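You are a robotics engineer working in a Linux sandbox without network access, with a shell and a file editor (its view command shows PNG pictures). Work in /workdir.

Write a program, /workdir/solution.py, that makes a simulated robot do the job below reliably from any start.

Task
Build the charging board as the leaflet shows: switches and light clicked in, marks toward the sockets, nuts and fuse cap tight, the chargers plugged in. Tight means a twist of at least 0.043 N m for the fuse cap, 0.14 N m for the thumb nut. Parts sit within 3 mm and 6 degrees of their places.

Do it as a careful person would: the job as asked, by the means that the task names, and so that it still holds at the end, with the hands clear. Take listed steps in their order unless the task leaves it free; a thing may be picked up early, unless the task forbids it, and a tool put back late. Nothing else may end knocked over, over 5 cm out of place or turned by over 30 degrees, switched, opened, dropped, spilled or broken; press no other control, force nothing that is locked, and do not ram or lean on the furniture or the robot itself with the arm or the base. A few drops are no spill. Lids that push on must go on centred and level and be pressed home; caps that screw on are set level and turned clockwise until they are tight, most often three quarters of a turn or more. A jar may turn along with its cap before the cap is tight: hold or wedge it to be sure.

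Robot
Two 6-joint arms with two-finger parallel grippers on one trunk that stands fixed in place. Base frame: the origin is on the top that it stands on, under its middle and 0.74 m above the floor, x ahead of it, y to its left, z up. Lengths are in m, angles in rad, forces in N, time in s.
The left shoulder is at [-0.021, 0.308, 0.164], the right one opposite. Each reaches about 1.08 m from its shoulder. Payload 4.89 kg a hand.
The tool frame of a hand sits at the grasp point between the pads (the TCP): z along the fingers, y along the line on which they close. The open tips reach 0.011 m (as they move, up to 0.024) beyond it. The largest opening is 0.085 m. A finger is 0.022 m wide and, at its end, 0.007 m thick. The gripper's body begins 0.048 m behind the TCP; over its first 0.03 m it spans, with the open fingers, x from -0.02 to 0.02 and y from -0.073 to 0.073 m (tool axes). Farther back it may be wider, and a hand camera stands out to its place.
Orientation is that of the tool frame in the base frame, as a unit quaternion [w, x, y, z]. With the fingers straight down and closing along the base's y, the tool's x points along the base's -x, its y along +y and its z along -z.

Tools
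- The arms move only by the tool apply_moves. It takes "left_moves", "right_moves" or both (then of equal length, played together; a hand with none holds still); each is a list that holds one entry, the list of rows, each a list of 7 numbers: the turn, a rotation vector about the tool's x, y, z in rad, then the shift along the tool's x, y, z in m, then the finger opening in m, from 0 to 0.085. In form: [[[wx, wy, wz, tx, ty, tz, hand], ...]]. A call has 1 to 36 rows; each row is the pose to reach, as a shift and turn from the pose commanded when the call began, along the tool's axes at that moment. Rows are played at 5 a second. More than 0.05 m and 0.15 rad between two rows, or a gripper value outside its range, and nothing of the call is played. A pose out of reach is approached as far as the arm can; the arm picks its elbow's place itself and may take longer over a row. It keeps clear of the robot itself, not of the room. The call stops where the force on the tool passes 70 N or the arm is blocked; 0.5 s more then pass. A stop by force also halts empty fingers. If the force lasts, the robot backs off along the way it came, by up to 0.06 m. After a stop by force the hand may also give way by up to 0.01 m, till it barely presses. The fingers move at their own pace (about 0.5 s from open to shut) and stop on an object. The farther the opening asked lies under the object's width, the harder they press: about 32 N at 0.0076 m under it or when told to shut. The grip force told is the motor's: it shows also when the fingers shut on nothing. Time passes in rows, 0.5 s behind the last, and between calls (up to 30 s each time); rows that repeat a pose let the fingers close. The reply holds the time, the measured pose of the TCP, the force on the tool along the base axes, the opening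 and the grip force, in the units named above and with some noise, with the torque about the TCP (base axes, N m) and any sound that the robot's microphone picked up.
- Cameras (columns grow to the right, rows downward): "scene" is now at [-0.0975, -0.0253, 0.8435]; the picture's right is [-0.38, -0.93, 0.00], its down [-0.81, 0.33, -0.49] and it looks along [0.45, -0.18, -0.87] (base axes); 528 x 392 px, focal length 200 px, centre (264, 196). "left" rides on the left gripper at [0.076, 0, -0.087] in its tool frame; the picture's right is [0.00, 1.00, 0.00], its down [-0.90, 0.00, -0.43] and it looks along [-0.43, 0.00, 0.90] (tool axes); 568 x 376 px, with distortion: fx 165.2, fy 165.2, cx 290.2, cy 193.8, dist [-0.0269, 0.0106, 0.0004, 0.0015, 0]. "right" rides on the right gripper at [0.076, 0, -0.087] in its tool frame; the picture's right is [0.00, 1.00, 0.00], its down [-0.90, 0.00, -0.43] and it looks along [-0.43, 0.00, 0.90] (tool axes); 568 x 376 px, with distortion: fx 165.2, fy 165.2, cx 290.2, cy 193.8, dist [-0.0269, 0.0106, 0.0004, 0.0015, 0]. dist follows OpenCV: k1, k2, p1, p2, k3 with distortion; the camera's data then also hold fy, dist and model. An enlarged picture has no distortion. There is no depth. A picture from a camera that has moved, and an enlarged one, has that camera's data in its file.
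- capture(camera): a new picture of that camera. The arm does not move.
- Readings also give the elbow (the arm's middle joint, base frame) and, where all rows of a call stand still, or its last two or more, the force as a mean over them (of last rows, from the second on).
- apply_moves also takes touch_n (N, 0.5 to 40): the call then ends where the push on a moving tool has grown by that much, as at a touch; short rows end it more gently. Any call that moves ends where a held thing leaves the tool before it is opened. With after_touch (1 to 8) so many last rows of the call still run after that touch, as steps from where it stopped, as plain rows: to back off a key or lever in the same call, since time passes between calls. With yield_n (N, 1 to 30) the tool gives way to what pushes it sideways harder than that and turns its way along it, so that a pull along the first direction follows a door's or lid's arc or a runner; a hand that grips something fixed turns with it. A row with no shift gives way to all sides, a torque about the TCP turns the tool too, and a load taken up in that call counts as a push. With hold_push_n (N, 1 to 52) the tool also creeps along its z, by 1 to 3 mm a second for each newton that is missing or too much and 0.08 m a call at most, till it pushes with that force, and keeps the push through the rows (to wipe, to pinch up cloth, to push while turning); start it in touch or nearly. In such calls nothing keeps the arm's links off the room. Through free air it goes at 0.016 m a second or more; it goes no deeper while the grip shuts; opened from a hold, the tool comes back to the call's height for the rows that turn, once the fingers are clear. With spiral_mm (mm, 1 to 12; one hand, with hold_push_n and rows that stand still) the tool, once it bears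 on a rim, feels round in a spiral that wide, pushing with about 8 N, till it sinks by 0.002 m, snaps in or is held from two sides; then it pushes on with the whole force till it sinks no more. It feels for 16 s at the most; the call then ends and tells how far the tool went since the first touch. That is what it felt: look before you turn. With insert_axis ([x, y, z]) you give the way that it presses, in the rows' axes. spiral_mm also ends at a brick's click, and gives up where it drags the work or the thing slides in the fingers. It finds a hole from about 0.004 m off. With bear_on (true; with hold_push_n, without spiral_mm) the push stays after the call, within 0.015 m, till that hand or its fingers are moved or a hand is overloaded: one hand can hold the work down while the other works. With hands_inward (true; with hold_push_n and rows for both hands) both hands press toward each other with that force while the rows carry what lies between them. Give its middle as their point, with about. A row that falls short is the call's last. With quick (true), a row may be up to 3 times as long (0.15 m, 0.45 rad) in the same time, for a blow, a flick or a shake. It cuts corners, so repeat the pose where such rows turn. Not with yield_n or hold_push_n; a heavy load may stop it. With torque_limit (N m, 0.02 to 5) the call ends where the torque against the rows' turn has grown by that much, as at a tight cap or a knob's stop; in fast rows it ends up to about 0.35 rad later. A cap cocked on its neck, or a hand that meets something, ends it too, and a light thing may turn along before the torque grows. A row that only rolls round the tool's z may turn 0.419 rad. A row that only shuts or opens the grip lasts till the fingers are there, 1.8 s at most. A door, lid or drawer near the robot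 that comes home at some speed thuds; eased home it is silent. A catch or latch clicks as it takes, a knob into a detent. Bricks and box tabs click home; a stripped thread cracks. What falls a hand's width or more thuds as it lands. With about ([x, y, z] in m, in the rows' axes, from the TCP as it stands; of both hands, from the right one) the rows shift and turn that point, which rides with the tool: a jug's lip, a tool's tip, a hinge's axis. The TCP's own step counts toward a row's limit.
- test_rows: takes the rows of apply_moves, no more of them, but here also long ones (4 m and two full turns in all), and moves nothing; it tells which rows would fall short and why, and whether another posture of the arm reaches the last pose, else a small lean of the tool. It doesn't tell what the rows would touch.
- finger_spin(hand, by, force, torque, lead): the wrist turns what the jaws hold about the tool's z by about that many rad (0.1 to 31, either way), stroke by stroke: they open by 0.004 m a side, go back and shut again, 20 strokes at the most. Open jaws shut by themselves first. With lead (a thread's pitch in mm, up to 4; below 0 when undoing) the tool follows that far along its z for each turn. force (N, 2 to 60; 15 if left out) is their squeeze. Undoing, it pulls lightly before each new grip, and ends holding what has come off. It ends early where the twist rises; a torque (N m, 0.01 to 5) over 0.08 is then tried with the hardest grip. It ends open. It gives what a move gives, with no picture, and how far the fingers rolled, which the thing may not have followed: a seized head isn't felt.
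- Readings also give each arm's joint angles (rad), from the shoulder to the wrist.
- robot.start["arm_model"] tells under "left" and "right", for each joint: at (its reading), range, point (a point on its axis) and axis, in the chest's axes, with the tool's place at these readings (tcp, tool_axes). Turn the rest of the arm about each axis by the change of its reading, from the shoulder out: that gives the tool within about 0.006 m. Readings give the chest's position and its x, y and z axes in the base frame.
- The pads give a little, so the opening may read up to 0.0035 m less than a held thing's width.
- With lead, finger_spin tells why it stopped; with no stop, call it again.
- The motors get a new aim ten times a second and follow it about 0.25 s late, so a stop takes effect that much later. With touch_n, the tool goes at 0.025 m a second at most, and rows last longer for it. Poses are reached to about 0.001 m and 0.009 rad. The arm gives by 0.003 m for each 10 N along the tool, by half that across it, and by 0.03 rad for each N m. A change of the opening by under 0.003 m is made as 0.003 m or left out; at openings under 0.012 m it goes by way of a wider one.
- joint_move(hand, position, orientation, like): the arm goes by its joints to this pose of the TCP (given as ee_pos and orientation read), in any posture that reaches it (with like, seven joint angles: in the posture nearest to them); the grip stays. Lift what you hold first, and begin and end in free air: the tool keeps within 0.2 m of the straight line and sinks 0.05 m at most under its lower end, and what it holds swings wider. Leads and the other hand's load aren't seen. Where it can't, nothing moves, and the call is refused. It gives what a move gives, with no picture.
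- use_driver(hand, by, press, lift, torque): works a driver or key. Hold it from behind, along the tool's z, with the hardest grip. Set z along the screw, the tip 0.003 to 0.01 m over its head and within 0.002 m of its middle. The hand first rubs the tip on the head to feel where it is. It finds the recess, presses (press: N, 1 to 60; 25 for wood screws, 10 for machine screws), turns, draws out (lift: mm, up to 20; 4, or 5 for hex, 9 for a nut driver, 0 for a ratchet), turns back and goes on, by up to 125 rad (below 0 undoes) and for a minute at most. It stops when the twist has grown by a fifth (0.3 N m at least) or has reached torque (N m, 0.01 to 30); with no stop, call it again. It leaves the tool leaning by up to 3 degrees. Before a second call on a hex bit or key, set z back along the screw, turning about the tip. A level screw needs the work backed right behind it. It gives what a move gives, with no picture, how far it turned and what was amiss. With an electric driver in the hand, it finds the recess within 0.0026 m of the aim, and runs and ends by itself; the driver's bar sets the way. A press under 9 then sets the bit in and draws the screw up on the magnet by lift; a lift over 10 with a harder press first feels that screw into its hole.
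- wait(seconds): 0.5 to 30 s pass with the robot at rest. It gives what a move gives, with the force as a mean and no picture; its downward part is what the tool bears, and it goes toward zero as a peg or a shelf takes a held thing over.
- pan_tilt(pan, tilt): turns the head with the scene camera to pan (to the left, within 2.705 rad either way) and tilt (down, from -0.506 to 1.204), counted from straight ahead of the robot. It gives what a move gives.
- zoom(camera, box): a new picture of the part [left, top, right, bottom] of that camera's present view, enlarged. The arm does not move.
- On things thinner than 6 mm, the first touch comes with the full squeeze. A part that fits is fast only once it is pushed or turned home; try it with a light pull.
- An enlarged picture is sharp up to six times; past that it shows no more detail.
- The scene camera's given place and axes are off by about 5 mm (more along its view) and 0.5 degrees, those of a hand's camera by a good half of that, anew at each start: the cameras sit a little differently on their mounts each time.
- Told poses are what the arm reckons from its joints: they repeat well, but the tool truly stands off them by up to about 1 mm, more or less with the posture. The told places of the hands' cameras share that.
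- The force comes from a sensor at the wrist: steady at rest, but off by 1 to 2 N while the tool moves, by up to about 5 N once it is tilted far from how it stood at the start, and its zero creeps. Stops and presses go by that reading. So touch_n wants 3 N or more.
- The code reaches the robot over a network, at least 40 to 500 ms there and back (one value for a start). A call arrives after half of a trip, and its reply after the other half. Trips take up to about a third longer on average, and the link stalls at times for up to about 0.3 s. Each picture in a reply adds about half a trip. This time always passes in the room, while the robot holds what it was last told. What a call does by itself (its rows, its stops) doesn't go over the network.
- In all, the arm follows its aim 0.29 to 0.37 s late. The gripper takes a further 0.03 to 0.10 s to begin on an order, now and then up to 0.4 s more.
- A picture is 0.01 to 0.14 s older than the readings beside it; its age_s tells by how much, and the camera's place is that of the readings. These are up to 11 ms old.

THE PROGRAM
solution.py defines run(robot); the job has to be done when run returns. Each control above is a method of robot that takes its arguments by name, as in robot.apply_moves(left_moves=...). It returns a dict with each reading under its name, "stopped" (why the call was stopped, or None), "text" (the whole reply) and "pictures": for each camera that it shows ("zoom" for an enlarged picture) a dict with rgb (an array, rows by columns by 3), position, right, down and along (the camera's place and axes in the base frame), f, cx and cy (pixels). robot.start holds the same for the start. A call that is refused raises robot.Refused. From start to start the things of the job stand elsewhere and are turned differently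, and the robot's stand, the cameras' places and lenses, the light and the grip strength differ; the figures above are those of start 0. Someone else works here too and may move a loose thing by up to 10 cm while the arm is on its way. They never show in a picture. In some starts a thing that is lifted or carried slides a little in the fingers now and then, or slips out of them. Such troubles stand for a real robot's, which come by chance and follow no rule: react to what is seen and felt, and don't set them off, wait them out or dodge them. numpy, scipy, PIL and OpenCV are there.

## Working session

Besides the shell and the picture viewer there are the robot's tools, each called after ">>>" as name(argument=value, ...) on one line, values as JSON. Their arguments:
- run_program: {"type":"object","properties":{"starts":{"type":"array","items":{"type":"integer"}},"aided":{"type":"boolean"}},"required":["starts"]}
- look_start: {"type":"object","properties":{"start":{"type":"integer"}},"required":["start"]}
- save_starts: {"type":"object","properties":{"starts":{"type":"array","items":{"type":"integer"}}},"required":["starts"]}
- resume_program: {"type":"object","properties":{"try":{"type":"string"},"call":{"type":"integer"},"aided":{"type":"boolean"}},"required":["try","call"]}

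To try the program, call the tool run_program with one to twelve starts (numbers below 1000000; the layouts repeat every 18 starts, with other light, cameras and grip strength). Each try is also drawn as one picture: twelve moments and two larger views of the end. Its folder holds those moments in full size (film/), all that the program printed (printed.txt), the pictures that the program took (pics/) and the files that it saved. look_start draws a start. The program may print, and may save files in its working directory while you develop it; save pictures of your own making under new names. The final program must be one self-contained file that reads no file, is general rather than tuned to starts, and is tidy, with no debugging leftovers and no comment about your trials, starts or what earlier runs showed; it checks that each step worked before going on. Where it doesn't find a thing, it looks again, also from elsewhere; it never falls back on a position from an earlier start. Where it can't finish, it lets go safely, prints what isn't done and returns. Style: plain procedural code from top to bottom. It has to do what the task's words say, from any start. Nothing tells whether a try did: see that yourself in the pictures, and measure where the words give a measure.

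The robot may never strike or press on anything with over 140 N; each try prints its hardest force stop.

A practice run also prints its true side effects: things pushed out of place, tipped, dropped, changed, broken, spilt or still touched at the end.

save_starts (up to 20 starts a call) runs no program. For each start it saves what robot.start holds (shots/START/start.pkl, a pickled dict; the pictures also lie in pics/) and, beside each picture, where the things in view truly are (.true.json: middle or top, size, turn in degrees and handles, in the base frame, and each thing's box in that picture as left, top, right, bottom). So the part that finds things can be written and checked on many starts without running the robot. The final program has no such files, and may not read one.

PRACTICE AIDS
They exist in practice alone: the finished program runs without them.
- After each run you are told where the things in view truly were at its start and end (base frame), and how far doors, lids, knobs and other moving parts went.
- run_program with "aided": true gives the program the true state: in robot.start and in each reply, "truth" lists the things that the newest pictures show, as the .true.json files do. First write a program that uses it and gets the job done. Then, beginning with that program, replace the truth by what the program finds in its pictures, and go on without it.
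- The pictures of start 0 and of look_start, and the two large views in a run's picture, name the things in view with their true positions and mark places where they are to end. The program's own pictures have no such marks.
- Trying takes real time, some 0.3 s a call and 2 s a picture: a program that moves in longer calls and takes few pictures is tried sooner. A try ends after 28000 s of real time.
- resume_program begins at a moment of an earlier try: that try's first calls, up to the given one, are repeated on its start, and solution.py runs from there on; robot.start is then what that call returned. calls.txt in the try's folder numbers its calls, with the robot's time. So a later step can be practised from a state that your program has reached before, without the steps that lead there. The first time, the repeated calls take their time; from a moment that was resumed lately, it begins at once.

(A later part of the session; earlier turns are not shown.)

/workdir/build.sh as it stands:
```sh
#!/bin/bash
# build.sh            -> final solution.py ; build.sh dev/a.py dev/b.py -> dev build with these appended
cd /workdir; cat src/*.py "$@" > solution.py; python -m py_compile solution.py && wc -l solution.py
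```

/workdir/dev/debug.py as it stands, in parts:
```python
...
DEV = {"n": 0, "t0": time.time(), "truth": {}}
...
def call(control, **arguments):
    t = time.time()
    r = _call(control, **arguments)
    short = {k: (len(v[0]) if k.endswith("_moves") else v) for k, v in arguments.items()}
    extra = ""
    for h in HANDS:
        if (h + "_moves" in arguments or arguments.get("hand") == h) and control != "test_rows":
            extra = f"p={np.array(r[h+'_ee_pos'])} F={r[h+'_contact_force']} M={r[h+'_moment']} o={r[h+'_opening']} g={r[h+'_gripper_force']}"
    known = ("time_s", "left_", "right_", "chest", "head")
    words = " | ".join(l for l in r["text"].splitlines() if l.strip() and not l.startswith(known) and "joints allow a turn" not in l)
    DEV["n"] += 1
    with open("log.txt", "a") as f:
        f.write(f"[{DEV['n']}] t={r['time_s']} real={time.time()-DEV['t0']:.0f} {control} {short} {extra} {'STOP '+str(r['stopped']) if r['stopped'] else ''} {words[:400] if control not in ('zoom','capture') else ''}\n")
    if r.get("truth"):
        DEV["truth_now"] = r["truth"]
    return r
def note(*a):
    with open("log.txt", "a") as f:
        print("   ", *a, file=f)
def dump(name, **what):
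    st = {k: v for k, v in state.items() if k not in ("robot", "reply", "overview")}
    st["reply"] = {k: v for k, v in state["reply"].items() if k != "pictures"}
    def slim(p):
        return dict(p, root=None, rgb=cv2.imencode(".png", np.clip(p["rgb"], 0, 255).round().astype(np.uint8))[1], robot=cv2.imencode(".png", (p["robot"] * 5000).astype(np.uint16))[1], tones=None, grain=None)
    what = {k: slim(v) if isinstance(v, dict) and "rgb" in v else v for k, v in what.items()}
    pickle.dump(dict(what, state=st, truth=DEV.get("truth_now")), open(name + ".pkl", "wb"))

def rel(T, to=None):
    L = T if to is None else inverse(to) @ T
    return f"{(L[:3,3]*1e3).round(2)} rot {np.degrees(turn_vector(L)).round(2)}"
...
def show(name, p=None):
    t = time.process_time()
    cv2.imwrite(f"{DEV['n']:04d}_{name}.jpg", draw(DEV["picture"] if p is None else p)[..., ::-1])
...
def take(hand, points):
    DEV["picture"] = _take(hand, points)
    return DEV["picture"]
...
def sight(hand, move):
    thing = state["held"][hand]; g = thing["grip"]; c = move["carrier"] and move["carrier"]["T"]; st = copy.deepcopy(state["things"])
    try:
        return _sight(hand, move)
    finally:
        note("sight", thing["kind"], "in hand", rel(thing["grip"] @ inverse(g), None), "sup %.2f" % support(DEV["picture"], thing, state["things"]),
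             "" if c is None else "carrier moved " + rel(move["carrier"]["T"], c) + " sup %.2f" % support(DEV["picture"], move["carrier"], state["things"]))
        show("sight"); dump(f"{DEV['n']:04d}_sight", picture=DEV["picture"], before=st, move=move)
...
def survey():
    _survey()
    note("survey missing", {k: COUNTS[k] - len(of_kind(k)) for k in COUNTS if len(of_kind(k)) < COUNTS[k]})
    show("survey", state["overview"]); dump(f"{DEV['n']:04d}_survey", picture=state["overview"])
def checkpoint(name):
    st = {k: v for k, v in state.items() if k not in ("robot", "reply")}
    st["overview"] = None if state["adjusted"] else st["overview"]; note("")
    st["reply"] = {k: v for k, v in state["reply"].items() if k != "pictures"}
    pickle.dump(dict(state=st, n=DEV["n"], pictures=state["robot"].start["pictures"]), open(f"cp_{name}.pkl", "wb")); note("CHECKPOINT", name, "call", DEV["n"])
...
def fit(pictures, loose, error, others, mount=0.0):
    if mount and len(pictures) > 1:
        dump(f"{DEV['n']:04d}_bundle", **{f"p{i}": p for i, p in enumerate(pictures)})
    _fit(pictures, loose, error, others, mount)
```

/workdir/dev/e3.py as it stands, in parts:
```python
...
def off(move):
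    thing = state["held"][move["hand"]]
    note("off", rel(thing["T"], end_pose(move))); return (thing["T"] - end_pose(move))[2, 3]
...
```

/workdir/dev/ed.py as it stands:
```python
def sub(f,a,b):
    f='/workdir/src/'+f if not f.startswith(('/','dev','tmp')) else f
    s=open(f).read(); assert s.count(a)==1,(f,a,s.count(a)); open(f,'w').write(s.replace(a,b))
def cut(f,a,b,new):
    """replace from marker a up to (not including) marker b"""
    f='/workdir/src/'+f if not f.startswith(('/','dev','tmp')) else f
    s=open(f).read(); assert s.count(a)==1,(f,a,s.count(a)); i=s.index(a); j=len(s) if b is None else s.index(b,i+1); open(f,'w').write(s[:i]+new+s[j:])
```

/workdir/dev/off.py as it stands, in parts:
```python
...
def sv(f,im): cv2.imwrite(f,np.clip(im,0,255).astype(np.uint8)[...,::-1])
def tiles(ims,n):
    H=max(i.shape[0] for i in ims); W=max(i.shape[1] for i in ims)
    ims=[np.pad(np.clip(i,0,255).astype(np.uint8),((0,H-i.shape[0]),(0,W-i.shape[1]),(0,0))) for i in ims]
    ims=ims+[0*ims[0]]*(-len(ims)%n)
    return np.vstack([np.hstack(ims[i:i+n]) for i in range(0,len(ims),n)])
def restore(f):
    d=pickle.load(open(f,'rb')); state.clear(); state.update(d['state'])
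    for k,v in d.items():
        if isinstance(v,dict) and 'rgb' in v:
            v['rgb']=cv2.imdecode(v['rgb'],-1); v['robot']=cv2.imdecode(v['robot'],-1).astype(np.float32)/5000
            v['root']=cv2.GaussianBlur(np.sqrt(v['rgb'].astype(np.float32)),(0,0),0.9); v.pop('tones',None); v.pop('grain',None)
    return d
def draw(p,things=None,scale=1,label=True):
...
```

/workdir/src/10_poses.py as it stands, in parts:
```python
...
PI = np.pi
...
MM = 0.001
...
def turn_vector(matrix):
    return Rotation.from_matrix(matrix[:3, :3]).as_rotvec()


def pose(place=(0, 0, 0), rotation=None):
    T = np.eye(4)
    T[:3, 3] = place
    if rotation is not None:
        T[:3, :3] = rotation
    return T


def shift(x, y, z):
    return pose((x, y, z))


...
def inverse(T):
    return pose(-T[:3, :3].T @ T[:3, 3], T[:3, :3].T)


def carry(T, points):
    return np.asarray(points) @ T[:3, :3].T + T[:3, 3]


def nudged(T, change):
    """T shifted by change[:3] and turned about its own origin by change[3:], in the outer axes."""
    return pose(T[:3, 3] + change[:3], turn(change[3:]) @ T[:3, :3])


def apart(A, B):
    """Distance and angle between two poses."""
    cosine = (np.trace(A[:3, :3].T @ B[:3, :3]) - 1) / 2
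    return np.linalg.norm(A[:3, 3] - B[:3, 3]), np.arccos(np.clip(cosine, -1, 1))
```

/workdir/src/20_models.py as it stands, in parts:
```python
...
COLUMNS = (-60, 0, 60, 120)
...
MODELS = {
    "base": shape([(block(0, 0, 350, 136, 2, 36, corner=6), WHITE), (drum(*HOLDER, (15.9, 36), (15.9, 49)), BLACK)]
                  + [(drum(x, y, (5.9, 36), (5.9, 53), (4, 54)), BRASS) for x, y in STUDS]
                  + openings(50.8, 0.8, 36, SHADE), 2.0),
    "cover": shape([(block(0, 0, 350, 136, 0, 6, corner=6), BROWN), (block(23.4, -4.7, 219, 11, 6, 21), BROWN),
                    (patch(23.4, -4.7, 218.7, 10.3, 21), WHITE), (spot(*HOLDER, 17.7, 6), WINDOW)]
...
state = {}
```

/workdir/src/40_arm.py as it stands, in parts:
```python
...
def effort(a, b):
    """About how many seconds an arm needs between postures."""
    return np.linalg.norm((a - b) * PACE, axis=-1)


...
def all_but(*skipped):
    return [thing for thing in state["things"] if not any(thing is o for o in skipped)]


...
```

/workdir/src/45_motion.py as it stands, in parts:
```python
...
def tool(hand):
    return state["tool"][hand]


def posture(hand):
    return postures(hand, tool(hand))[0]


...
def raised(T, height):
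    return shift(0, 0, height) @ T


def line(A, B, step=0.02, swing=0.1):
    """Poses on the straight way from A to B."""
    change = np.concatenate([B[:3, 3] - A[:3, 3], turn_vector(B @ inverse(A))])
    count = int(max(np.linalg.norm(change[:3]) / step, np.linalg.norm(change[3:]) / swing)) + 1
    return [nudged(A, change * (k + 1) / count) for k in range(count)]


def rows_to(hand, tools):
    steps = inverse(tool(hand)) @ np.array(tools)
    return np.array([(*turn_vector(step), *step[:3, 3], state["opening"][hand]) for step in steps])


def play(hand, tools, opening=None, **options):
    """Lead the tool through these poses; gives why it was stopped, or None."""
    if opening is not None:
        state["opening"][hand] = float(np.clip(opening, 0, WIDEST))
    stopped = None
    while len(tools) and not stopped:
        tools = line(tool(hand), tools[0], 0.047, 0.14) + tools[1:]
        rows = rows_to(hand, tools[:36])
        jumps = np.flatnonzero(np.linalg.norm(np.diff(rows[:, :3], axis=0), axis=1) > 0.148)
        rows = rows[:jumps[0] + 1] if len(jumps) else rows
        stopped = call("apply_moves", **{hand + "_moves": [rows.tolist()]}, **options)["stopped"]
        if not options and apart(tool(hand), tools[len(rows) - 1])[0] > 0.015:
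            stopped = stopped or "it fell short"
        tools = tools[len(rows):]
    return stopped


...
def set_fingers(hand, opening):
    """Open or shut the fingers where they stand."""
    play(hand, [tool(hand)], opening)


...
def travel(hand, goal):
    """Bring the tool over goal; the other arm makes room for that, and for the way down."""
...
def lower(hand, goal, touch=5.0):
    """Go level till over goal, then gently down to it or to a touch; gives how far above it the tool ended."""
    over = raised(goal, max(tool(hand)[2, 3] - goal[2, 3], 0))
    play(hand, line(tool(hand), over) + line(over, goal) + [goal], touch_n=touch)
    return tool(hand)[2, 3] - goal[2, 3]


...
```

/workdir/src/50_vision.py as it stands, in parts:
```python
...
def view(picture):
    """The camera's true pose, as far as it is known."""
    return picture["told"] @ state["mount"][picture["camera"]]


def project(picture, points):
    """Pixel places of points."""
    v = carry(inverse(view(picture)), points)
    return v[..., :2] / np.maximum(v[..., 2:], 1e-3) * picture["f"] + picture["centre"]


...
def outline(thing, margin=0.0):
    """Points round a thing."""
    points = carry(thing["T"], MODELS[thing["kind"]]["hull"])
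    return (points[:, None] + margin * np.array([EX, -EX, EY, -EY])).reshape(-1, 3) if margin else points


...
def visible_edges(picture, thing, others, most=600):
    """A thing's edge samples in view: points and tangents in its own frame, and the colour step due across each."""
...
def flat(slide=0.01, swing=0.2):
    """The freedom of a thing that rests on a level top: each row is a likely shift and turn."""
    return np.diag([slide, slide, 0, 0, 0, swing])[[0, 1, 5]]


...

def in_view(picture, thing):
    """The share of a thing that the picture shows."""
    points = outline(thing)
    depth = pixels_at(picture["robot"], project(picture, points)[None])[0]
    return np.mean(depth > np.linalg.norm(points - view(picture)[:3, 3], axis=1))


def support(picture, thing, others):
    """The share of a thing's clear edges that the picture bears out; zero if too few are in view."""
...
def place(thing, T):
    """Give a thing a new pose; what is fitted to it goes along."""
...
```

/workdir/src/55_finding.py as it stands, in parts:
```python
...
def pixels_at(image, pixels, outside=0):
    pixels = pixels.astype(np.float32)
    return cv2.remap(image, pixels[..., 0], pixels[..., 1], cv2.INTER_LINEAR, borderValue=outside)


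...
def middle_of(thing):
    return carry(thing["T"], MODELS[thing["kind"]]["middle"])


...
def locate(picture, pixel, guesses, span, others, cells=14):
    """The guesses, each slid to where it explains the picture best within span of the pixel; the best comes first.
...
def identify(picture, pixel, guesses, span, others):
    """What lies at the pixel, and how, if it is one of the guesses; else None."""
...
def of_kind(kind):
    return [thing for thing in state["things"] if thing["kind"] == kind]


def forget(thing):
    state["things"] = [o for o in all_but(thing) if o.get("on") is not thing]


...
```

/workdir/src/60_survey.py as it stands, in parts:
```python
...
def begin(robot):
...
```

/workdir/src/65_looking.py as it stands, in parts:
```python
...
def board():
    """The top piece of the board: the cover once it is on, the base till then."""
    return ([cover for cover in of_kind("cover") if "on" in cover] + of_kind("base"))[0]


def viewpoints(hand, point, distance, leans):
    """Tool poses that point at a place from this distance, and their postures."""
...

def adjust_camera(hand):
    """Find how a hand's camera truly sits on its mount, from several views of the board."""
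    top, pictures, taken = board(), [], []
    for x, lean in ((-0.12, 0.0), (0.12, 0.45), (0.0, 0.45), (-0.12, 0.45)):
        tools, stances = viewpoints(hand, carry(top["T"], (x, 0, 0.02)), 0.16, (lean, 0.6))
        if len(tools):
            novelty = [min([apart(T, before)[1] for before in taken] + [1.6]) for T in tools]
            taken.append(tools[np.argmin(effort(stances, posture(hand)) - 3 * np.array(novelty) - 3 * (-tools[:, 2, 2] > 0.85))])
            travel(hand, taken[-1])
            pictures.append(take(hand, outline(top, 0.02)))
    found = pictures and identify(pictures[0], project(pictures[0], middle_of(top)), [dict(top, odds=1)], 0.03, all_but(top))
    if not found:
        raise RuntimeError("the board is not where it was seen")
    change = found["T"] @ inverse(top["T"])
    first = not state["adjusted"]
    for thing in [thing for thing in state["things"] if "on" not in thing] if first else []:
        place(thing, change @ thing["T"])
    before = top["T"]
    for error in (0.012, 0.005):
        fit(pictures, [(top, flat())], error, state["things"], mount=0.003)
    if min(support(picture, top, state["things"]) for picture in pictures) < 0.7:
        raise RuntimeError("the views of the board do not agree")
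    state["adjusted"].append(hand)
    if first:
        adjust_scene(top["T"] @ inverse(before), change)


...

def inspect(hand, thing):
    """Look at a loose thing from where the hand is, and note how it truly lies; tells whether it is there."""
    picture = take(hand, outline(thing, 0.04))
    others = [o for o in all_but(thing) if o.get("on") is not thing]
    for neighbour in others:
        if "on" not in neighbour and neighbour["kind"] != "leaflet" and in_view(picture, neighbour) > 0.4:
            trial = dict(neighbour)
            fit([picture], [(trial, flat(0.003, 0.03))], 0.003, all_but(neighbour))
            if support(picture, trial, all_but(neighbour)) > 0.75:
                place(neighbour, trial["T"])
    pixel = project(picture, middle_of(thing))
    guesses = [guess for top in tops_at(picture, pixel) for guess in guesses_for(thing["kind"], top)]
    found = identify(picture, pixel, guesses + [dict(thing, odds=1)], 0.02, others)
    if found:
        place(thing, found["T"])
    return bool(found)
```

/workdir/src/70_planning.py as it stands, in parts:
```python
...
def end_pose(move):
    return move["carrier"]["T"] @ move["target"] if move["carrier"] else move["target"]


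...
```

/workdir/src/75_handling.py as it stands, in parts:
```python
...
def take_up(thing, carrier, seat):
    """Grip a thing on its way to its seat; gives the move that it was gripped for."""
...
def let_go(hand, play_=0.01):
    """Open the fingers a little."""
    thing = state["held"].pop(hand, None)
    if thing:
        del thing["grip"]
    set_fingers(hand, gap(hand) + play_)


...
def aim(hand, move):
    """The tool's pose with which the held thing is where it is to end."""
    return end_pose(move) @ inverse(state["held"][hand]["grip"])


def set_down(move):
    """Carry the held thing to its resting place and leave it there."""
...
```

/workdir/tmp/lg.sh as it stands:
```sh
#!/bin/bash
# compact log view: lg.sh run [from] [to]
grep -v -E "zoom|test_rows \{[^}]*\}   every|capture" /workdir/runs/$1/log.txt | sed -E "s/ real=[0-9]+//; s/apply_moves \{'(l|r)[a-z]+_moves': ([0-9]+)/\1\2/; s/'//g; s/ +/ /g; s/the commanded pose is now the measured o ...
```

View /workdir/runs/014_start8/film.png

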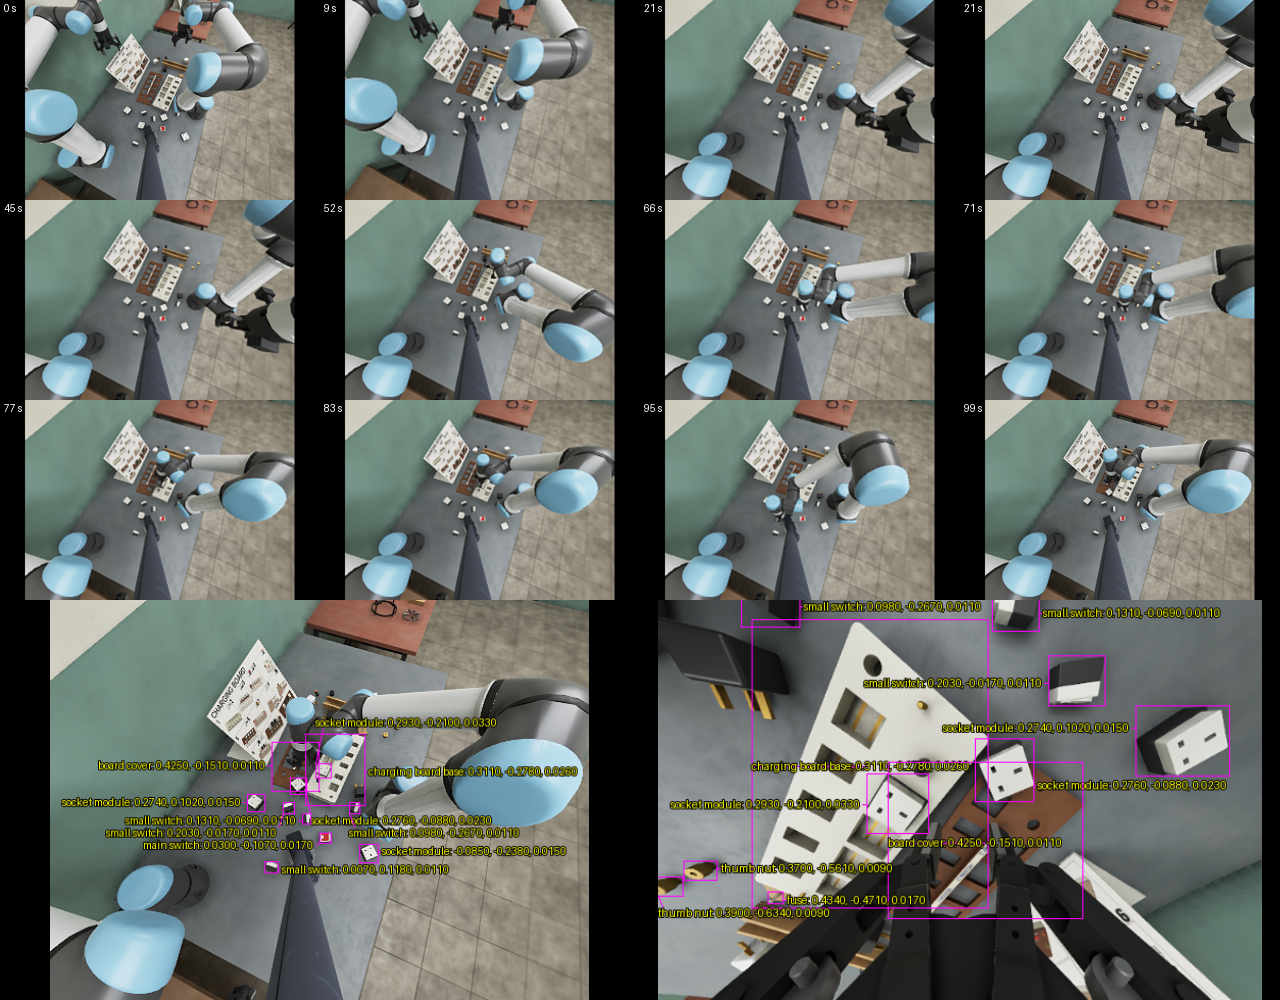

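```bash
cd /workdir; cat > tmp/p.py <<'EOF'
exec(open('dev/ed.py').read())
cut('45_motion.py','def rows_to(','def play(','''def rows_to(hand, tools):
    """Rows for these poses; their turns run on past a half turn without a jump."""
    rows = [np.zeros(7)]
    for step in inverse(tool(hand)) @ np.array(tools):
        short = turn_vector(step)
        long = short * (1 - 2 * PI / max(np.linalg.norm(short), 1e-9))
        nearer = min((short, long), key=lambda vector: np.linalg.norm(vector - rows[-1][:3]))
        rows.append(np.array([*nearer, *step[:3, 3], state["opening"][hand]]))
    return np.array(rows[1:])


''')
EOF
python tmp/p.py; cat tmp/t7.py; ls runs/*/*_bundle.pkl; M=1 W=400 tmp/lg.sh 014_start8 | tail -22 | grep -o "M=\[[^]]*\]"; grep -m3 "fall short" runs/014_start5/log.txt | cut -c1-200
```

```text
exec(open('/workdir/dev/off.py').read())
for f in sys.argv[1:]:
    d=restore(f); ps=[d[k] for k in d if k[0]=='p']; top=board()
    for err in (0.012,0.005):
        fit(ps,[(top,flat())],err,state['things'],mount=0.003)
    M=state['mount'][ps[0]['camera']]
    print(f,(M[:3,3]*1e3).round(2),np.degrees(turn_vector(M)).round(2),top['T'][:3,3]*1e3,[round(float(support(p,top,state['things'])),2) for p in ps])
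    for t in all_but(top):
        if t['kind']=='leaflet' or sum(in_view(p,t)>0.5 for p in ps)<2: continue
        fit(ps,[(t,flat())],0.005,state['things']); fit(ps,[(t,np.diag([.01,.01,.01,0,0,.03]))],0.003,state['things'])
        print('   ',t['kind'],'lowest %.2f'%(outline(t)[:,2].min()*1e3),[round(float(support(p,t,state['things'])),2) for p in ps])
runs/012_start8/0018_bundle.pkl
runs/013_start5/0025_bundle.pkl
runs/013_start8/0024_bundle.pkl
runs/014_start11/0022_bundle.pkl
runs/014_start5/0026_bundle.pkl
runs/014_start8/0024_bundle.pkl
M=[0.06, 0.02, 0.01]
M=[-0.07, 0.01, 0.02]
M=[0.05, -0.04, 0.02]
M=[0.02, -0.03, 0.03]
M=[-0.02, 0.14, 0.02]
M=[0.02, -0.01, 0.03]
M=[0.0, -0.03, 0.0]
M=[0.04, -0.01, 0.01]
M=[0.04, 0.08, 0.0]
M=[0.02, 0.02, 0.02]
M=[-0.03, -0.03, 0.02]
M=[-0.03, -0.01, 0.01]
[32] t=88.0 real=179 test_rows {'right_moves': 22}   right hand would fall short: row 20, 21, 22 (row 20: joint 6 at its end (1 is at the shoulder); short by 0.036 m and 2.478 rad; another posture of 
[33] t=88.0 real=180 test_rows {'right_moves': 21}   right hand would fall short: row 18, 19, 20, 21 (row 18: joint 6 at its end (1 is at the shoulder); short by 0.036 m and 2.443 rad; another posture
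[34] t=88.0 real=181 test_rows {'right_moves': 20}   right hand would fall short: row 18, 19, 20 (row 18: joint 6 at its end (1 is at the shoulder); short by 0.036 m and 2.443 rad; another posture of 
```

```bash
cd /workdir; cat > tmp/t9.py <<'EOF'
exec(open('/workdir/dev/off.py').read())
import copy
rng=np.random.default_rng(0)
for f in ['runs/014_start11/0022_bundle.pkl','runs/014_start5/0026_bundle.pkl','runs/014_start8/0024_bundle.pkl']:
    d=restore(f); ps=[d[k] for k in d if k[0]=='p']; top=board(); cam=ps[0]['camera']
    for err in (0.012,0.005,0.003): fit(ps,[(top,flat())],err,state['things'],mount=0.003)
    M0=state['mount'][cam].copy(); T0=top['T'].copy(); told=[p['told'].copy() for p in ps]
    print(f,(M0[:3,3]*1e3).round(2),np.degrees(turn_vector(M0)).round(2),[round(float(support(p,top,state['things'])),2) for p in ps])
    for k in range(6):
        e=rng.normal(size=6)*[.003,.003,.005,.006,.006,.006]
        out=[]
        for errs in ((0.012,0.005),(0.02,0.012,0.012,0.005)):
            state['mount'][cam]=M0@nudged(np.eye(4),e); top['T']=T0
            for p,t in zip(ps,told): p['told']=t.copy()
            t=time.time()
            found=identify(ps[0],project(ps[0],middle_of(top)),[dict(top,odds=1)],0.03,all_but(top))
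            if not found: out.append('notfound'); continue
            top['T']=found['T']
            for err in errs: fit(ps,[(top,flat())],err,state['things'],mount=0.003)
            out.append(('%.2f'%min(support(p,top,state['things']) for p in ps),'%.2fmm'%(1e3*apart(M0,state['mount'][cam])[0]),'%.2fmm'%(1e3*apart(T0,top['T'])[0]),'%.1fs'%(time.time()-t)))
        print((e[:3]*1e3).round(1),out)
EOF
python tmp/t9.py
```

```text
runs/014_start11/0022_bundle.pkl [-0.89 -4.89 -1.15] [ 0.25 -0.08 -0.18] [0.98, 0.98, 0.91, 0.99]
[ 0.4 -0.4  3.2] [('0.91', '0.04mm', '0.02mm', '0.4s'), ('0.92', '0.09mm', '0.04mm', '0.5s')]
[ 3.9  2.8 -3.5] ['notfound', 'notfound']
[-7.  -0.7 -6.2] ['notfound', 'notfound']
[ 1.2  3.1 -0.6] [('0.91', '0.09mm', '0.02mm', '0.4s'), ('0.91', '0.11mm', '0.05mm', '0.5s')]
[ 2.7  0.3 -3.7] [('0.91', '0.01mm', '0.01mm', '0.4s'), ('0.91', '0.08mm', '0.03mm', '0.6s')]
[-3.  -0.6 -0.8] [('0.91', '0.08mm', '0.03mm', '0.4s'), ('0.92', '0.11mm', '0.05mm', '0.5s')]
runs/014_start5/0026_bundle.pkl [-2.08  1.09 -0.86] [-0.17  0.14 -0.15] [0.99, 0.99, 0.9, 0.97]
[-2.  -0.4  3.9] ['notfound', 'notfound']
[4.  2.3 1.3] [('0.90', '0.10mm', '0.07mm', '0.3s'), ('0.90', '0.09mm', '0.04mm', '0.5s')]
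[5.4 3.9 1.8] [('0.07', '6.37mm', '6.85mm', '0.3s'), ('0.91', '0.12mm', '0.05mm', '0.5s')]
[-3.9  1.2  2.1] [('0.90', '0.07mm', '0.01mm', '0.3s'), ('0.91', '0.05mm', '0.02mm', '0.5s')]
[-1.3 -3.5  8.7] ['notfound', 'notfound']
[4.8 4.  3.2] [('0.32', '8.27mm', '8.77mm', '0.3s'), ('0.90', '0.12mm', '0.05mm', '0.5s')]
runs/014_start8/0024_bundle.pkl [ 1.01 -0.04 -4.83] [-0.18  0.35 -0.18] [0.98, 0.99, 0.98, 0.94]
[ 3.  -1.9  9.1] ['notfound', 'notfound']
[0.1 6.  0.9] [('0.12', '6.96mm', '3.86mm', '0.3s'), ('0.93', '0.05mm', '0.03mm', '0.5s')]
[-3.8  1.9  2.9] [('0.93', '0.08mm', '0.03mm', '0.3s'), ('0.93', '0.04mm', '0.02mm', '0.5s')]
[-0.9  4.7 -2.2] [('0.94', '0.03mm', '0.01mm', '0.3s'), ('0.93', '0.02mm', '0.01mm', '0.5s')]
[ 0.5 -1.8 -6.7] ['notfound', 'notfound']
[-0.5 -3.2  4.4] ['notfound', 'notfound']
```

```bash
cd /workdir; cat > tmp/t9.py <<'EOF'
exec(open('/workdir/dev/off.py').read())
import copy
rng=np.random.default_rng(0)
for f in ['runs/014_start11/0022_bundle.pkl','runs/014_start5/0026_bundle.pkl','runs/014_start8/0024_bundle.pkl']:
    d=restore(f); ps=[d[k] for k in d if k[0]=='p']; top=board(); cam=ps[0]['camera']
    for err in (0.012,0.005,0.003): fit(ps,[(top,flat())],err,state['things'],mount=0.003)
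    M0=state['mount'][cam].copy(); T0=top['T'].copy(); told=[p['told'].copy() for p in ps]
    res=[]
    for k in range(25):
        e=rng.normal(size=6)*[.004,.004,.006,.007,.007,.007]; b=rng.normal(size=6)*[.01,.01,0,0,0,.02]
        out=[]
        for errs in ((0.02,0.012,0.012,0.005),(0.03,0.02,0.015,0.01,0.005),(0.03,0.03,0.02,0.02,0.01,0.005)):
            state['mount'][cam]=M0@nudged(np.eye(4),e); top['T']=nudged(T0,b)
            for p,t in zip(ps,told): p['told']=t.copy()
            found=locate(ps[0],project(ps[0],middle_of(top)),[dict(top,odds=1)],0.04,all_but(top),30)[0]
            top['T']=found['T']
            for err in errs: fit(ps,[(top,flat())],err,state['things'],mount=0.003)
            out.append(apart(M0,state['mount'][cam])[0]<0.0005)
        res.append(out)
        if not all(out): print((e[:3]*1e3).round(1),(b*1e3).round(0),out)
    print(f,np.mean(res,0))
EOF
python tmp/t9.py
```

```text
[7.2 5.3 2.1] [-13.   4.   0.   0.  -0. -13.] [np.False_, np.False_, np.True_]
[3.2 3.4 0.5] [-14.   3.  -0.  -0.  -0.   5.] [np.False_, np.True_, np.True_]
[ 1.4  5.3 -0.1] [-24.  12.   0.   0.   0.   8.] [np.False_, np.False_, np.False_]
[ 5.2 -1.4  5.1] [-4. 26. -0. -0.  0. -1.] [np.False_, np.True_, np.True_]
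runs/014_start11/0022_bundle.pkl [0.84 0.92 0.96]
[4.8 2.5 3.4] [-1. -6.  0.  0. -0. -9.] [np.False_, np.True_, np.True_]
[-5.5  8.   5.7] [ 1. -6. -0.  0.  0. -8.] [np.False_, np.True_, np.True_]
[ 2.9  5.5 -6.6] [ 2. 12. -0. -0. -0.  2.] [np.False_, np.True_, np.True_]
[  7.7   7.5 -10.3] [-7. -2.  0. -0.  0.  6.] [np.False_, np.True_, np.True_]
runs/014_start5/0026_bundle.pkl [0.84 1.   1.  ]
[-2.4  3.1 14.4] [-1. 12. -0.  0. -0.  3.] [np.False_, np.True_, np.True_]
[ 1.3 -4.9 -6.4] [-0.  4. -0. -0.  0.  3.] [np.False_, np.True_, np.True_]
[-4.8 -6.9 -6.9] [-1. -6. -0. -0.  0. 20.] [np.False_, np.False_, np.False_]
[-4.2  1.   4.7] [-13.   1.  -0.   0.  -0.   8.] [np.False_, np.True_, np.True_]
runs/014_start8/0024_bundle.pkl [0.84 0.96 0.96]
```

```bash
cd /workdir; cat > tmp/p.py <<'EOF'
exec(open('dev/ed.py').read())
cut('65_looking.py','def adjust_camera(','def inspect(','''def reconcile(pictures, top):
    """Shift the board, and the camera on its mount, till the pictures agree on where the board is."""
    camera, terms, offsets = pictures[0]["camera"], [np.diag([0.01, 0.01, 0.3, 0.3, 0.3])], [np.zeros(5)]
    for picture in pictures:
        found = locate(picture, project(picture, middle_of(top)), [dict(top, odds=1)], 0.04, all_but(top), 60)[0]
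        T = view(picture)
        ray = middle_of(top) - T[:3, 3]
        terms.append(np.hstack([np.eye(2), np.outer(ray[:2] / ray[2], T[2, :3]) - T[:2, :3]]))
        offsets.append((found["T"] - top["T"])[:2, 3])
    change = np.linalg.lstsq(np.vstack(terms), np.concatenate(offsets), rcond=None)[0]
    place(top, shift(*change[:2], 0) @ top["T"])
    state["mount"][camera] = state["mount"][camera] @ pose(change[2:])
    for error in (0.012, 0.008, 0.004):
        fit(pictures, [(top, flat())], error, state["things"], mount=0.003)


def adjust_camera(hand):
    """Find how a hand's camera truly sits on its mount, from several views of the board."""
    top, pictures, taken = board(), [], []
    for x, lean in ((-0.12, 0.0), (0.12, 0.45), (0.0, 0.45), (-0.12, 0.45)):
        tools, stances = viewpoints(hand, carry(top["T"], (x, 0, 0.02)), 0.16, (lean, 0.6))
        if len(tools):
            novelty = [min([apart(T, before)[1] for before in taken] + [1.6]) for T in tools]
            taken.append(tools[np.argmin(effort(stances, posture(hand)) - 3 * np.array(novelty) - 3 * (-tools[:, 2, 2] > 0.85))])
            travel(hand, taken[-1])
            pictures.append(take(hand, outline(top, 0.02)))
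    if len(pictures) < 2:
        raise RuntimeError(f"the {hand} hand cannot look at the board")
    before = top["T"]
    reconcile(pictures, top)
    if min(support(picture, top, state["things"]) for picture in pictures) < 0.7:
        place(top, before)
        state["mount"][hand] = np.eye(4)
        raise RuntimeError("the views of the board do not agree")
    state["adjusted"].append(hand)
    if len(state["adjusted"]) == 1:
        adjust_scene(top["T"] @ inverse(before))


def adjust_scene(change):
    """Set the scene camera right, and all that it showed, now that the base has been shifted to its true place."""
    picture, base = state["overview"], board()
    state["mount"]["scene"] = inverse(picture["told"]) @ change @ view(picture)
    rest = [thing for thing in all_but(base) if "on" not in thing]
    for thing in rest:
        place(thing, change @ thing["T"])
    fit([picture], [(base, flat(0, 0))] + [(thing, flat()) for thing in rest if thing["kind"] != "leaflet"], 0.003, state["things"], mount=0.003)


''')
EOF
python tmp/p.py
cat > tmp/t9.py <<'EOF'
exec(open('/workdir/dev/off.py').read())
import copy
rng=np.random.default_rng(0)
for f in ['runs/014_start11/0022_bundle.pkl','runs/014_start5/0026_bundle.pkl','runs/014_start8/0024_bundle.pkl']:
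    d=restore(f); ps=[d[k] for k in d if k[0]=='p']; top=board(); cam=ps[0]['camera']
    for err in (0.012,0.005,0.003): fit(ps,[(top,flat())],err,state['things'],mount=0.003)
    M0=state['mount'][cam].copy(); T0=top['T'].copy(); told=[p['told'].copy() for p in ps]
    res=[]; t0=time.time()
    for k in range(30):
        e=rng.normal(size=6)*[.004,.004,.006,.007,.007,.007]; b=rng.normal(size=6)*[.01,.01,0,0,0,.02]
        state['mount'][cam]=M0@nudged(np.eye(4),e); top['T']=nudged(T0,b)
        for p,t in zip(ps,told): p['told']=t.copy(); p.pop('tones',None)
        reconcile(ps,top)
        res.append(apart(M0,state['mount'][cam])[0]<0.0005)
        if not res[-1]: print((e[:3]*1e3).round(1),(b*1e3).round(0))
    print(f,np.mean(res,0),(time.time()-t0)/30)
EOF
python tmp/t9.py
```

```text
runs/014_start11/0022_bundle.pkl 1.0 0.29939043521881104
[ 3.4 -2.4  8.3] [ -8. -19.  -0.   0.   0.  -7.]
runs/014_start5/0026_bundle.pkl 0.9666666666666667 0.2909045457839966
[-1.5  0.2 -7.5] [-12. -11.  -0.   0.   0. -38.]
[2.3 9.5 1.2] [ 2. -5.  0. -0.  0. -4.]
[-3.   2.1  4.4] [ -4. -12.   0.   0.  -0.  49.]
[ 0.9 -3.3  6.7] [-5. -9. -0. -0. -0. -0.]
[-3.7  2.1 -0.6] [ 7.  9.  0. -0.  0. -2.]
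[1.6 1.5 1.6] [ 5. 17. -0. -0. -0.  2.]
[ 2.7  0.7 -3. ] [-19.  -7.   0.  -0.   0.  -0.]
[-1.1 -6.2 -2.3] [ 3. 12.  0. -0. -0.  1.]
[-11.7  -2.1  -1.6] [-8.  8. -0. -0. -0. 11.]
[-2.2  5.6 -4. ] [ 2.  3. -0. -0. -0.  4.]
[-2.2 -0.2 -0.5] [-11.  -7.   0.   0.   0.  28.]
[-4.7  2.  -6.5] [-8. -1.  0. -0.  0. -6.]
[-3.5  0.6  3.6] [-12.  16.   0.  -0.  -0.  15.]
[-2.  -7.4  6.3] [ 2. 29. -0. -0.  0. 23.]
[-4.7 -3.6  2.7] [ -6. -16.   0.  -0.  -0.  -7.]
runs/014_start8/0024_bundle.pkl 0.5 0.29349851608276367
```

```bash
cd /workdir; cat > tmp/t10.py <<'EOF'
exec(open('/workdir/dev/off.py').read())
ims=[]
for f in ['runs/014_start11/0022_bundle.pkl','runs/014_start5/0026_bundle.pkl','runs/014_start8/0024_bundle.pkl']:
    d=restore(f); ps=[d[k] for k in d if k[0]=='p']; top=board(); cam=ps[0]['camera']
    for err in (0.012,0.005,0.003): fit(ps,[(top,flat())],err,state['things'],mount=0.003)
    for p in ps:
        for e in ((0,0,0),(0.006,0.004,0),(-0.012,0.01,0)):
            g=dict(top,odds=1,T=shift(*e)@top['T'])
            found=locate(p,project(p,middle_of(g)),[g],0.04,all_but(top),60)[0]
            print(((found['T']-top['T'])[:2,3]*1e3).round(1),end=' ')
        print()
    ims+=[draw(p,label=False) for p in ps]
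sv('tmp/a.png',cv2.resize(tiles(ims[8:],2),None,fx=0.8,fy=0.8))
EOF
python tmp/t10.py
```

```text
[-0.  0.] [-0.9  0.4] [-1.  3.] 
[-0. -0.] [-0.1  0. ] [ 0.5 -0.9] 
[ 0. -0.] [1.5 2.3] [-1.1  0.5] 
[ 0. -0.] [-2.8  3.9] [1.5 1.4] 
[0. 0.] [-0.9  0.4] [ 1.  -2.4] 
[-0.  0.] [-0.1  0. ] [ 0.5 -1. ] 
[0. 0.] [1.3 2. ] [-0.7  0.5] 
[ 0. -0.] [ 0.2 -0.4] [1.9 2. ] 
[ 0. -0.] [-2.6  0.2] [-1.3 -0.4] 
[-24.3  10.3] [-16.2  12.7] [-12.  10.] 
[-0.  0.] [-0.4  2. ] [ 0.3 -3.2] 
[-0.  0.] [0.4 0.8] [ 1.6 -0.8] 
```

View /workdir/tmp/a.png

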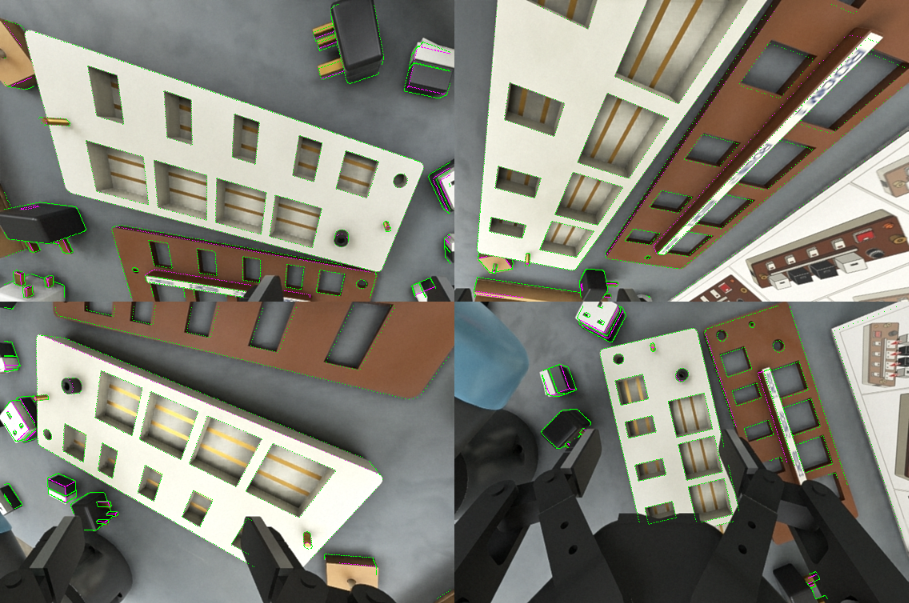

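```bash
cd /workdir; cat > tmp/p.py <<'EOF'
exec(open('dev/ed.py').read())
sub('50_vision.py','def in_view(','''def scan(picture, thing, freedom, step, others):
    """Of all poses within the freedom of a thing, about step apart, the one whose edges the picture shows best."""
    points, tangents, due = visible_edges(picture, thing, others, 400)
    clear = np.linalg.norm(due, axis=1) > 2.5
    if clear.sum() < 12:
        return thing["T"]
    across = np.cross(points - carry(inverse(thing["T"]), view(picture)[:3, 3]), tangents)
    across *= 0.7 * step / np.linalg.norm(across, axis=1, keepdims=True)
    sides = np.stack([points + across, points - across])[:, clear] @ thing["T"][:3, :3].T
    counts = (np.linalg.norm(freedom * np.repeat([1, MODELS[thing["kind"]]["radius"]], 3), axis=1) / step).astype(int)
    changes = np.stack(np.meshgrid(*(np.arange(-n, n + 1) / max(n, 1) for n in counts)), axis=-1).reshape(-1, len(counts)) @ freedom
    scores = []
    for batch in np.array_split(changes, len(changes) // 1000 + 1):
        turns, places = Rotation.from_rotvec(batch[:, 3:]).as_matrix(), thing["T"][:3, 3] + batch[:, None, :3]
        a, b = (pixels_at(picture["root"], project(picture, side @ turns.transpose(0, 2, 1) + places)) for side in sides)
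        scores += list(np.clip(np.sum((a - b) * due[clear], axis=2) / np.sum(due[clear] ** 2, axis=1), -0.1, 0.3).mean(1))
    return nudged(thing["T"], changes[np.argmax(scores)])


def in_view(''')
sub('65_looking.py','''        found = locate(picture, project(picture, middle_of(top)), [dict(top, odds=1)], 0.04, all_but(top), 60)[0]
''','')
sub('65_looking.py','(found["T"] - top["T"])[:2, 3]','(scan(picture, top, flat(0.04, 0.03), 0.003, []) - top["T"])[:2, 3]')
EOF
python tmp/p.py; python tmp/t9.py
```

```text
runs/014_start11/0022_bundle.pkl 1.0 0.5040935675303141
runs/014_start5/0026_bundle.pkl 1.0 0.509617821375529
runs/014_start8/0024_bundle.pkl 1.0 0.5429614782333374
```

```bash
cd /workdir; cat > dev/e3.py <<'EOF'
import os
def measure(hand, thing, name):
    p = take(hand, outline(thing, 0.03))
    fit([p], [(board(), flat())], 0.002, all_but(thing)) if thing["kind"] != "cover" else None
    fit([p], [(thing, np.diag([0.0003, 0.0003, 0.01, 0.01, 0.01, 0.01]))], 0.004, state["things"])
    base = of_kind("base")[0]
    note(name, thing["kind"], rel(thing["T"], base["T"]), "sup %.2f" % support(p, thing, state["things"]), "base", rel(base["T"]))
    show(name); dump(f"{DEV['n']:04d}_{name}", picture=p)
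def off(move):
    thing = state["held"][move["hand"]]
    note("off", rel(thing["T"], end_pose(move))); return (thing["T"] - end_pose(move))[2, 3]
def trial(kind, x, y, z, entry, force):
    base = of_kind("base")[0]
    seat = shift(x * MM, y * MM, z * MM); entry *= MM
    if not [t for t in of_kind(kind) if "on" not in t or kind == "fuse"]:
        survey()
    thing = min([t for t in of_kind(kind) if "on" not in t or kind == "fuse"], key=lambda t: np.linalg.norm(t["T"][:3, 3] - base["T"][:3, 3]))
    while True:
        move = take_up(thing, base, seat)
        sight(move["hand"], dict(move, carrier=None, target=thing["T"]))
        if move["final"]: break
        set_down(move)
    hand = move["hand"]
    travel(hand, raised(aim(hand, move), entry + 0.01)); sight(hand, move)
    lower(hand, raised(aim(hand, move), entry + 0.004)); sight(hand, move)
    checkpoint(f"{DEV['n']}_over"); pickle.dump(move, open(f"move_{DEV['n']}.pkl", "wb"))
    lower(hand, raised(aim(hand, move), -0.003), 4)
    if off(move) > entry - 0.002 and kind not in ("thumb nut", "fuse cap"):
        play(hand, [tool(hand)] * 5, hold_push_n=force, spiral_mm=3); off(move)
    play(hand, [tool(hand)] * 10, hold_push_n=force); off(move)
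    if kind in ("thumb nut", "fuse cap"):
        for i in range(4):
            r = call("finger_spin", hand=hand, by=6.3, force=20, torque=0.2 if kind == "thumb nut" else 0.065, lead=1.0); off(move)
            if "twist" in r["text"] or r["stopped"]: break
    where = thing["T"]
    let_go(hand); place(thing, raised(end_pose(move), (where - end_pose(move))[2, 3])); thing["on"] = base
    play(hand, line(tool(hand), raised(tool(hand), 0.05)))
    set_fingers(hand, 0.06)
    measure(hand, thing, "done")
STEPS = [("socket", x, 33, 18, 18, 8) for x in COLUMNS] + [("main switch", -112, -37, 18, 18, 25)] + [("small switch", x, -37, 18, 18, 25) for x in COLUMNS]
STEPS += [("pilot light", -157, -45, 12, 24, 25), ("cover", 0, 0, 36, 18, 8), ("thumb nut", -159, 4, 42, 12, 4), ("thumb nut", 159, -4, 42, 12, 4), ("fuse", -115, 33, 33, 16, 5), ("fuse cap", -115, 33, 43, 8, 4)]
STEPS += [(k, x, 33, 48, 22, 30) for k, x in zip(("white charger", "black charger", "black charger", "white charger"), COLUMNS)]
ORDERS = [(5, 9, 6), (0, 15, 1, 16), (10, 11, 13, 14)]
def run(robot):
    begin(robot); survey()
    b = of_kind("base")[0]["T"]
    which = 2 if b[1, 3] > 0 else 1 if any(np.linalg.norm(t["T"][:2, 3] - (0.204, -0.427)) < 0.03 for t in of_kind("socket")) else 0
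    for i in ORDERS[which]:
        checkpoint(str(i))
        try:
            trial(*STEPS[i])
        except (RuntimeError, robot.Refused) as e:
            note("TROUBLE", e, traceback.format_exc()[-600:])
            for hand in list(state["held"]):
                thing = state["held"][hand]; let_go(hand); forget(thing)
EOF
sed -i 's/\[:400\] if control/[:700] if control/' dev/debug.py
./build.sh dev/debug.py dev/e3.py
```

```text
1785 solution.py
```

>>> run_program(starts=[11,5,9], aided=true)

```text
start 11: the program ran to its end; ended at 172 s after 84 calls; force stops 0; side effects: none; picture: runs/015_start11/film.png
truly, at the start (base frame, m): charging board base middle [0.294, -0.273, 0.026], turned -45.0 degrees; socket module middle [0.163, -0.36, 0.015], turned -40.0 degrees; socket module middle [0.078, -0.279, 0.015], turned -48.0 degrees; socket module middle [0.169, -0.047, 0.015], turned 150.0 degrees; socket module middle [0.044, -0.167, 0.015], turned 30.0 degrees; board cover middle [0.454, -0.195, 0.011], turned -40.0 degrees; fuse middle [0.469, -0.439, 0.017], turned -56.0 degrees; small switch middle [-0.059, -0.204, 0.011], turned -136.0 degrees; small switch middle [0.277, 0.093, 0.011], turned -154.0 degrees; small switch middle [0.072, -0.063, 0.011], turned 56.0 degrees; small switch middle [-0.035, 0.12, 0.011], turned -156.0 degrees; main switch middle [0.265, 0.016, 0.017], turned -37.0 degrees; pilot light middle [0.314, -0.437, 0.007], turned -69.0 degrees; thumb nut middle [0.279, -0.485, 0.009], turned -70.0 degrees; thumb nut middle [0.363, -0.492, 0.009], turned 121.0 degrees; fuse cap middle [0.413, -0.477, 0.01], turned -133.0 degrees
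truly, at the end (base frame, m): charging board base middle [0.294, -0.273, 0.026], turned -45.0 degrees; socket module middle [0.163, -0.36, 0.015], turned -40.0 degrees; socket module middle [0.078, -0.279, 0.015], turned -48.0 degrees; socket module middle [0.169, -0.047, 0.015], turned 150.0 degrees; socket module middle [0.044, -0.167, 0.015], turned 30.0 degrees; board cover middle [0.454, -0.195, 0.011], turned -40.0 degrees; fuse middle [0.469, -0.439, 0.017], turned -56.0 degrees; small switch middle [-0.059, -0.204, 0.011], turned -136.0 degrees; small switch middle [0.277, 0.093, 0.011], turned -154.0 degrees; small switch middle [0.072, -0.063, 0.011], turned 56.0 degrees; small switch middle [-0.035, 0.12, 0.011], turned -156.0 degrees; main switch middle [0.265, 0.016, 0.017], turned -37.0 degrees; pilot light middle [0.15, -0.193, 0.035], turned -15.0 degrees; thumb nut middle [0.279, -0.485, 0.009], turned -70.0 degrees; thumb nut middle [0.363, -0.492, 0.009], turned 121.0 degrees; fuse cap middle [0.413, -0.477, 0.01], turned -133.0 degrees

start 5: the program ran to its end; ended at 212 s after 103 calls; force stops 0; side effects: none; picture: runs/015_start5/film.png
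truly, at the start (base frame, m): charging board base middle [0.365, -0.344, 0.026], turned -45.0 degrees; socket module middle [0.349, 0.006, 0.015], turned -136.0 degrees; socket module middle [0.122, -0.135, 0.015], turned 121.0 degrees; socket module middle [0.092, -0.255, 0.015], turned 175.0 degrees; socket module middle [0.204, -0.427, 0.015], turned -24.0 degrees; board cover middle [0.5, -0.19, 0.011], turned -44.0 degrees; fuse middle [0.528, -0.494, 0.017], turned -39.0 degrees; small switch middle [0.304, -0.054, 0.011], turned 57.0 degrees; small switch middle [0.167, -0.184, 0.011], turned 160.0 degrees; small switch middle [0.197, 0.084, 0.011], turned -13.0 degrees; small switch middle [0.108, -0.033, 0.011], turned 44.0 degrees; main switch middle [0.254, -0.139, 0.017], turned 64.0 degrees; pilot light middle [0.619, -0.366, 0.007], turned -169.0 degrees; thumb nut middle [0.71, -0.387, 0.009], turned 175.0 degrees; thumb nut middle [0.307, -0.449, 0.009], turned -153.0 degrees; fuse cap middle [0.595, -0.476, 0.01], turned 164.0 degrees
truly, at the end (base frame, m): charging board base middle [0.365, -0.344, 0.026], turned -45.0 degrees; socket module middle [0.349, 0.006, 0.015], turned -136.0 degrees; socket module middle [0.122, -0.135, 0.015], turned 121.0 degrees; socket module middle [0.092, -0.255, 0.015], turned 175.0 degrees; socket module middle [0.387, -0.32, 0.033], turned -44.0 degrees; board cover middle [0.5, -0.19, 0.011], turned -44.0 degrees; fuse middle [0.528, -0.494, 0.017], turned -39.0 degrees; small switch middle [0.304, -0.054, 0.011], turned 57.0 degrees; small switch middle [0.167, -0.184, 0.011], turned 160.0 degrees; small switch middle [0.197, 0.084, 0.011], turned -13.0 degrees; small switch middle [0.108, -0.033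, 0.011], turned 44.0 degrees; main switch middle [0.254, -0.139, 0.017], turned 64.0 degrees; pilot light middle [0.619, -0.366, 0.007], turned -169.0 degrees; thumb nut middle [0.71, -0.387, 0.009], turned 175.0 degrees; fuse cap middle [0.595, -0.476, 0.01], turned 164.0 degrees; phone charger middle [0.795, -0.383, 0.021], turned 158.0 degrees

start 9: the program ran to its end; ended at 207 s after 85 calls; force stops 0; side effects: none; picture: runs/015_start9/film.png
truly, at the start (base frame, m): charging board base middle [0.376, 0.338, 0.026], turned -134.0 degrees; socket module middle [0.281, 0.476, 0.015], turned -29.0 degrees; socket module middle [0.376, 0.649, 0.015], turned 117.0 degrees; socket module middle [0.688, 0.466, 0.015], turned 115.0 degrees; socket module middle [0.669, 0.579, 0.015], turned -114.0 degrees; board cover middle [0.518, 0.224, 0.011], turned -133.0 degrees; fuse middle [0.238, 0.168, 0.017], turned -153.0 degrees; small switch middle [0.389, 0.528, 0.011], turned 102.0 degrees; small switch middle [0.467, 0.571, 0.011], turned -55.0 degrees; small switch middle [0.781, 0.393, 0.011], turned 105.0 degrees; small switch middle [0.574, 0.448, 0.011], turned -46.0 degrees; main switch middle [0.28, 0.571, 0.017], turned 45.0 degrees; pilot light middle [0.174, 0.195, 0.007], turned -20.0 degrees; thumb nut middle [0.027, 0.109, 0.009], turned 125.0 degrees; thumb nut middle [0.239, 0.396, 0.009], turned -167.0 degrees; fuse cap middle [0.171, 0.3, 0.01], turned -126.0 degrees
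truly, at the end (base frame, m): charging board base middle [0.376, 0.338, 0.026], turned -134.0 degrees; socket module middle [0.281, 0.476, 0.015], turned -29.0 degrees; socket module middle [0.376, 0.649, 0.015], turned 117.0 degrees; socket module middle [0.688, 0.466, 0.015], turned 115.0 degrees; socket module middle [0.669, 0.579, 0.015], turned -114.0 degrees; board cover middle [0.379, 0.336, 0.055], turned -135.0 degrees; fuse middle [0.238, 0.168, 0.017], turned -153.0 degrees; small switch middle [0.389, 0.528, 0.011], turned 102.0 degrees; small switch middle [0.781, 0.393, 0.011], turned 105.0 degrees; small switch middle [0.574, 0.448, 0.011], turned -46.0 degrees; main switch middle [0.28, 0.571, 0.017], turned 45.0 degrees; pilot light middle [0.174, 0.195, 0.007], turned -20.0 degrees; thumb nut middle [0.027, 0.109, 0.009], turned 125.0 degrees; thumb nut middle [0.54, 0.321, 0.009], turned 178.0 degrees; fuse cap middle [0.171, 0.3, 0.01], turned -126.0 degrees; phone charger middle [0.204, -0.104, 0.021], turned -24.0 degrees
```

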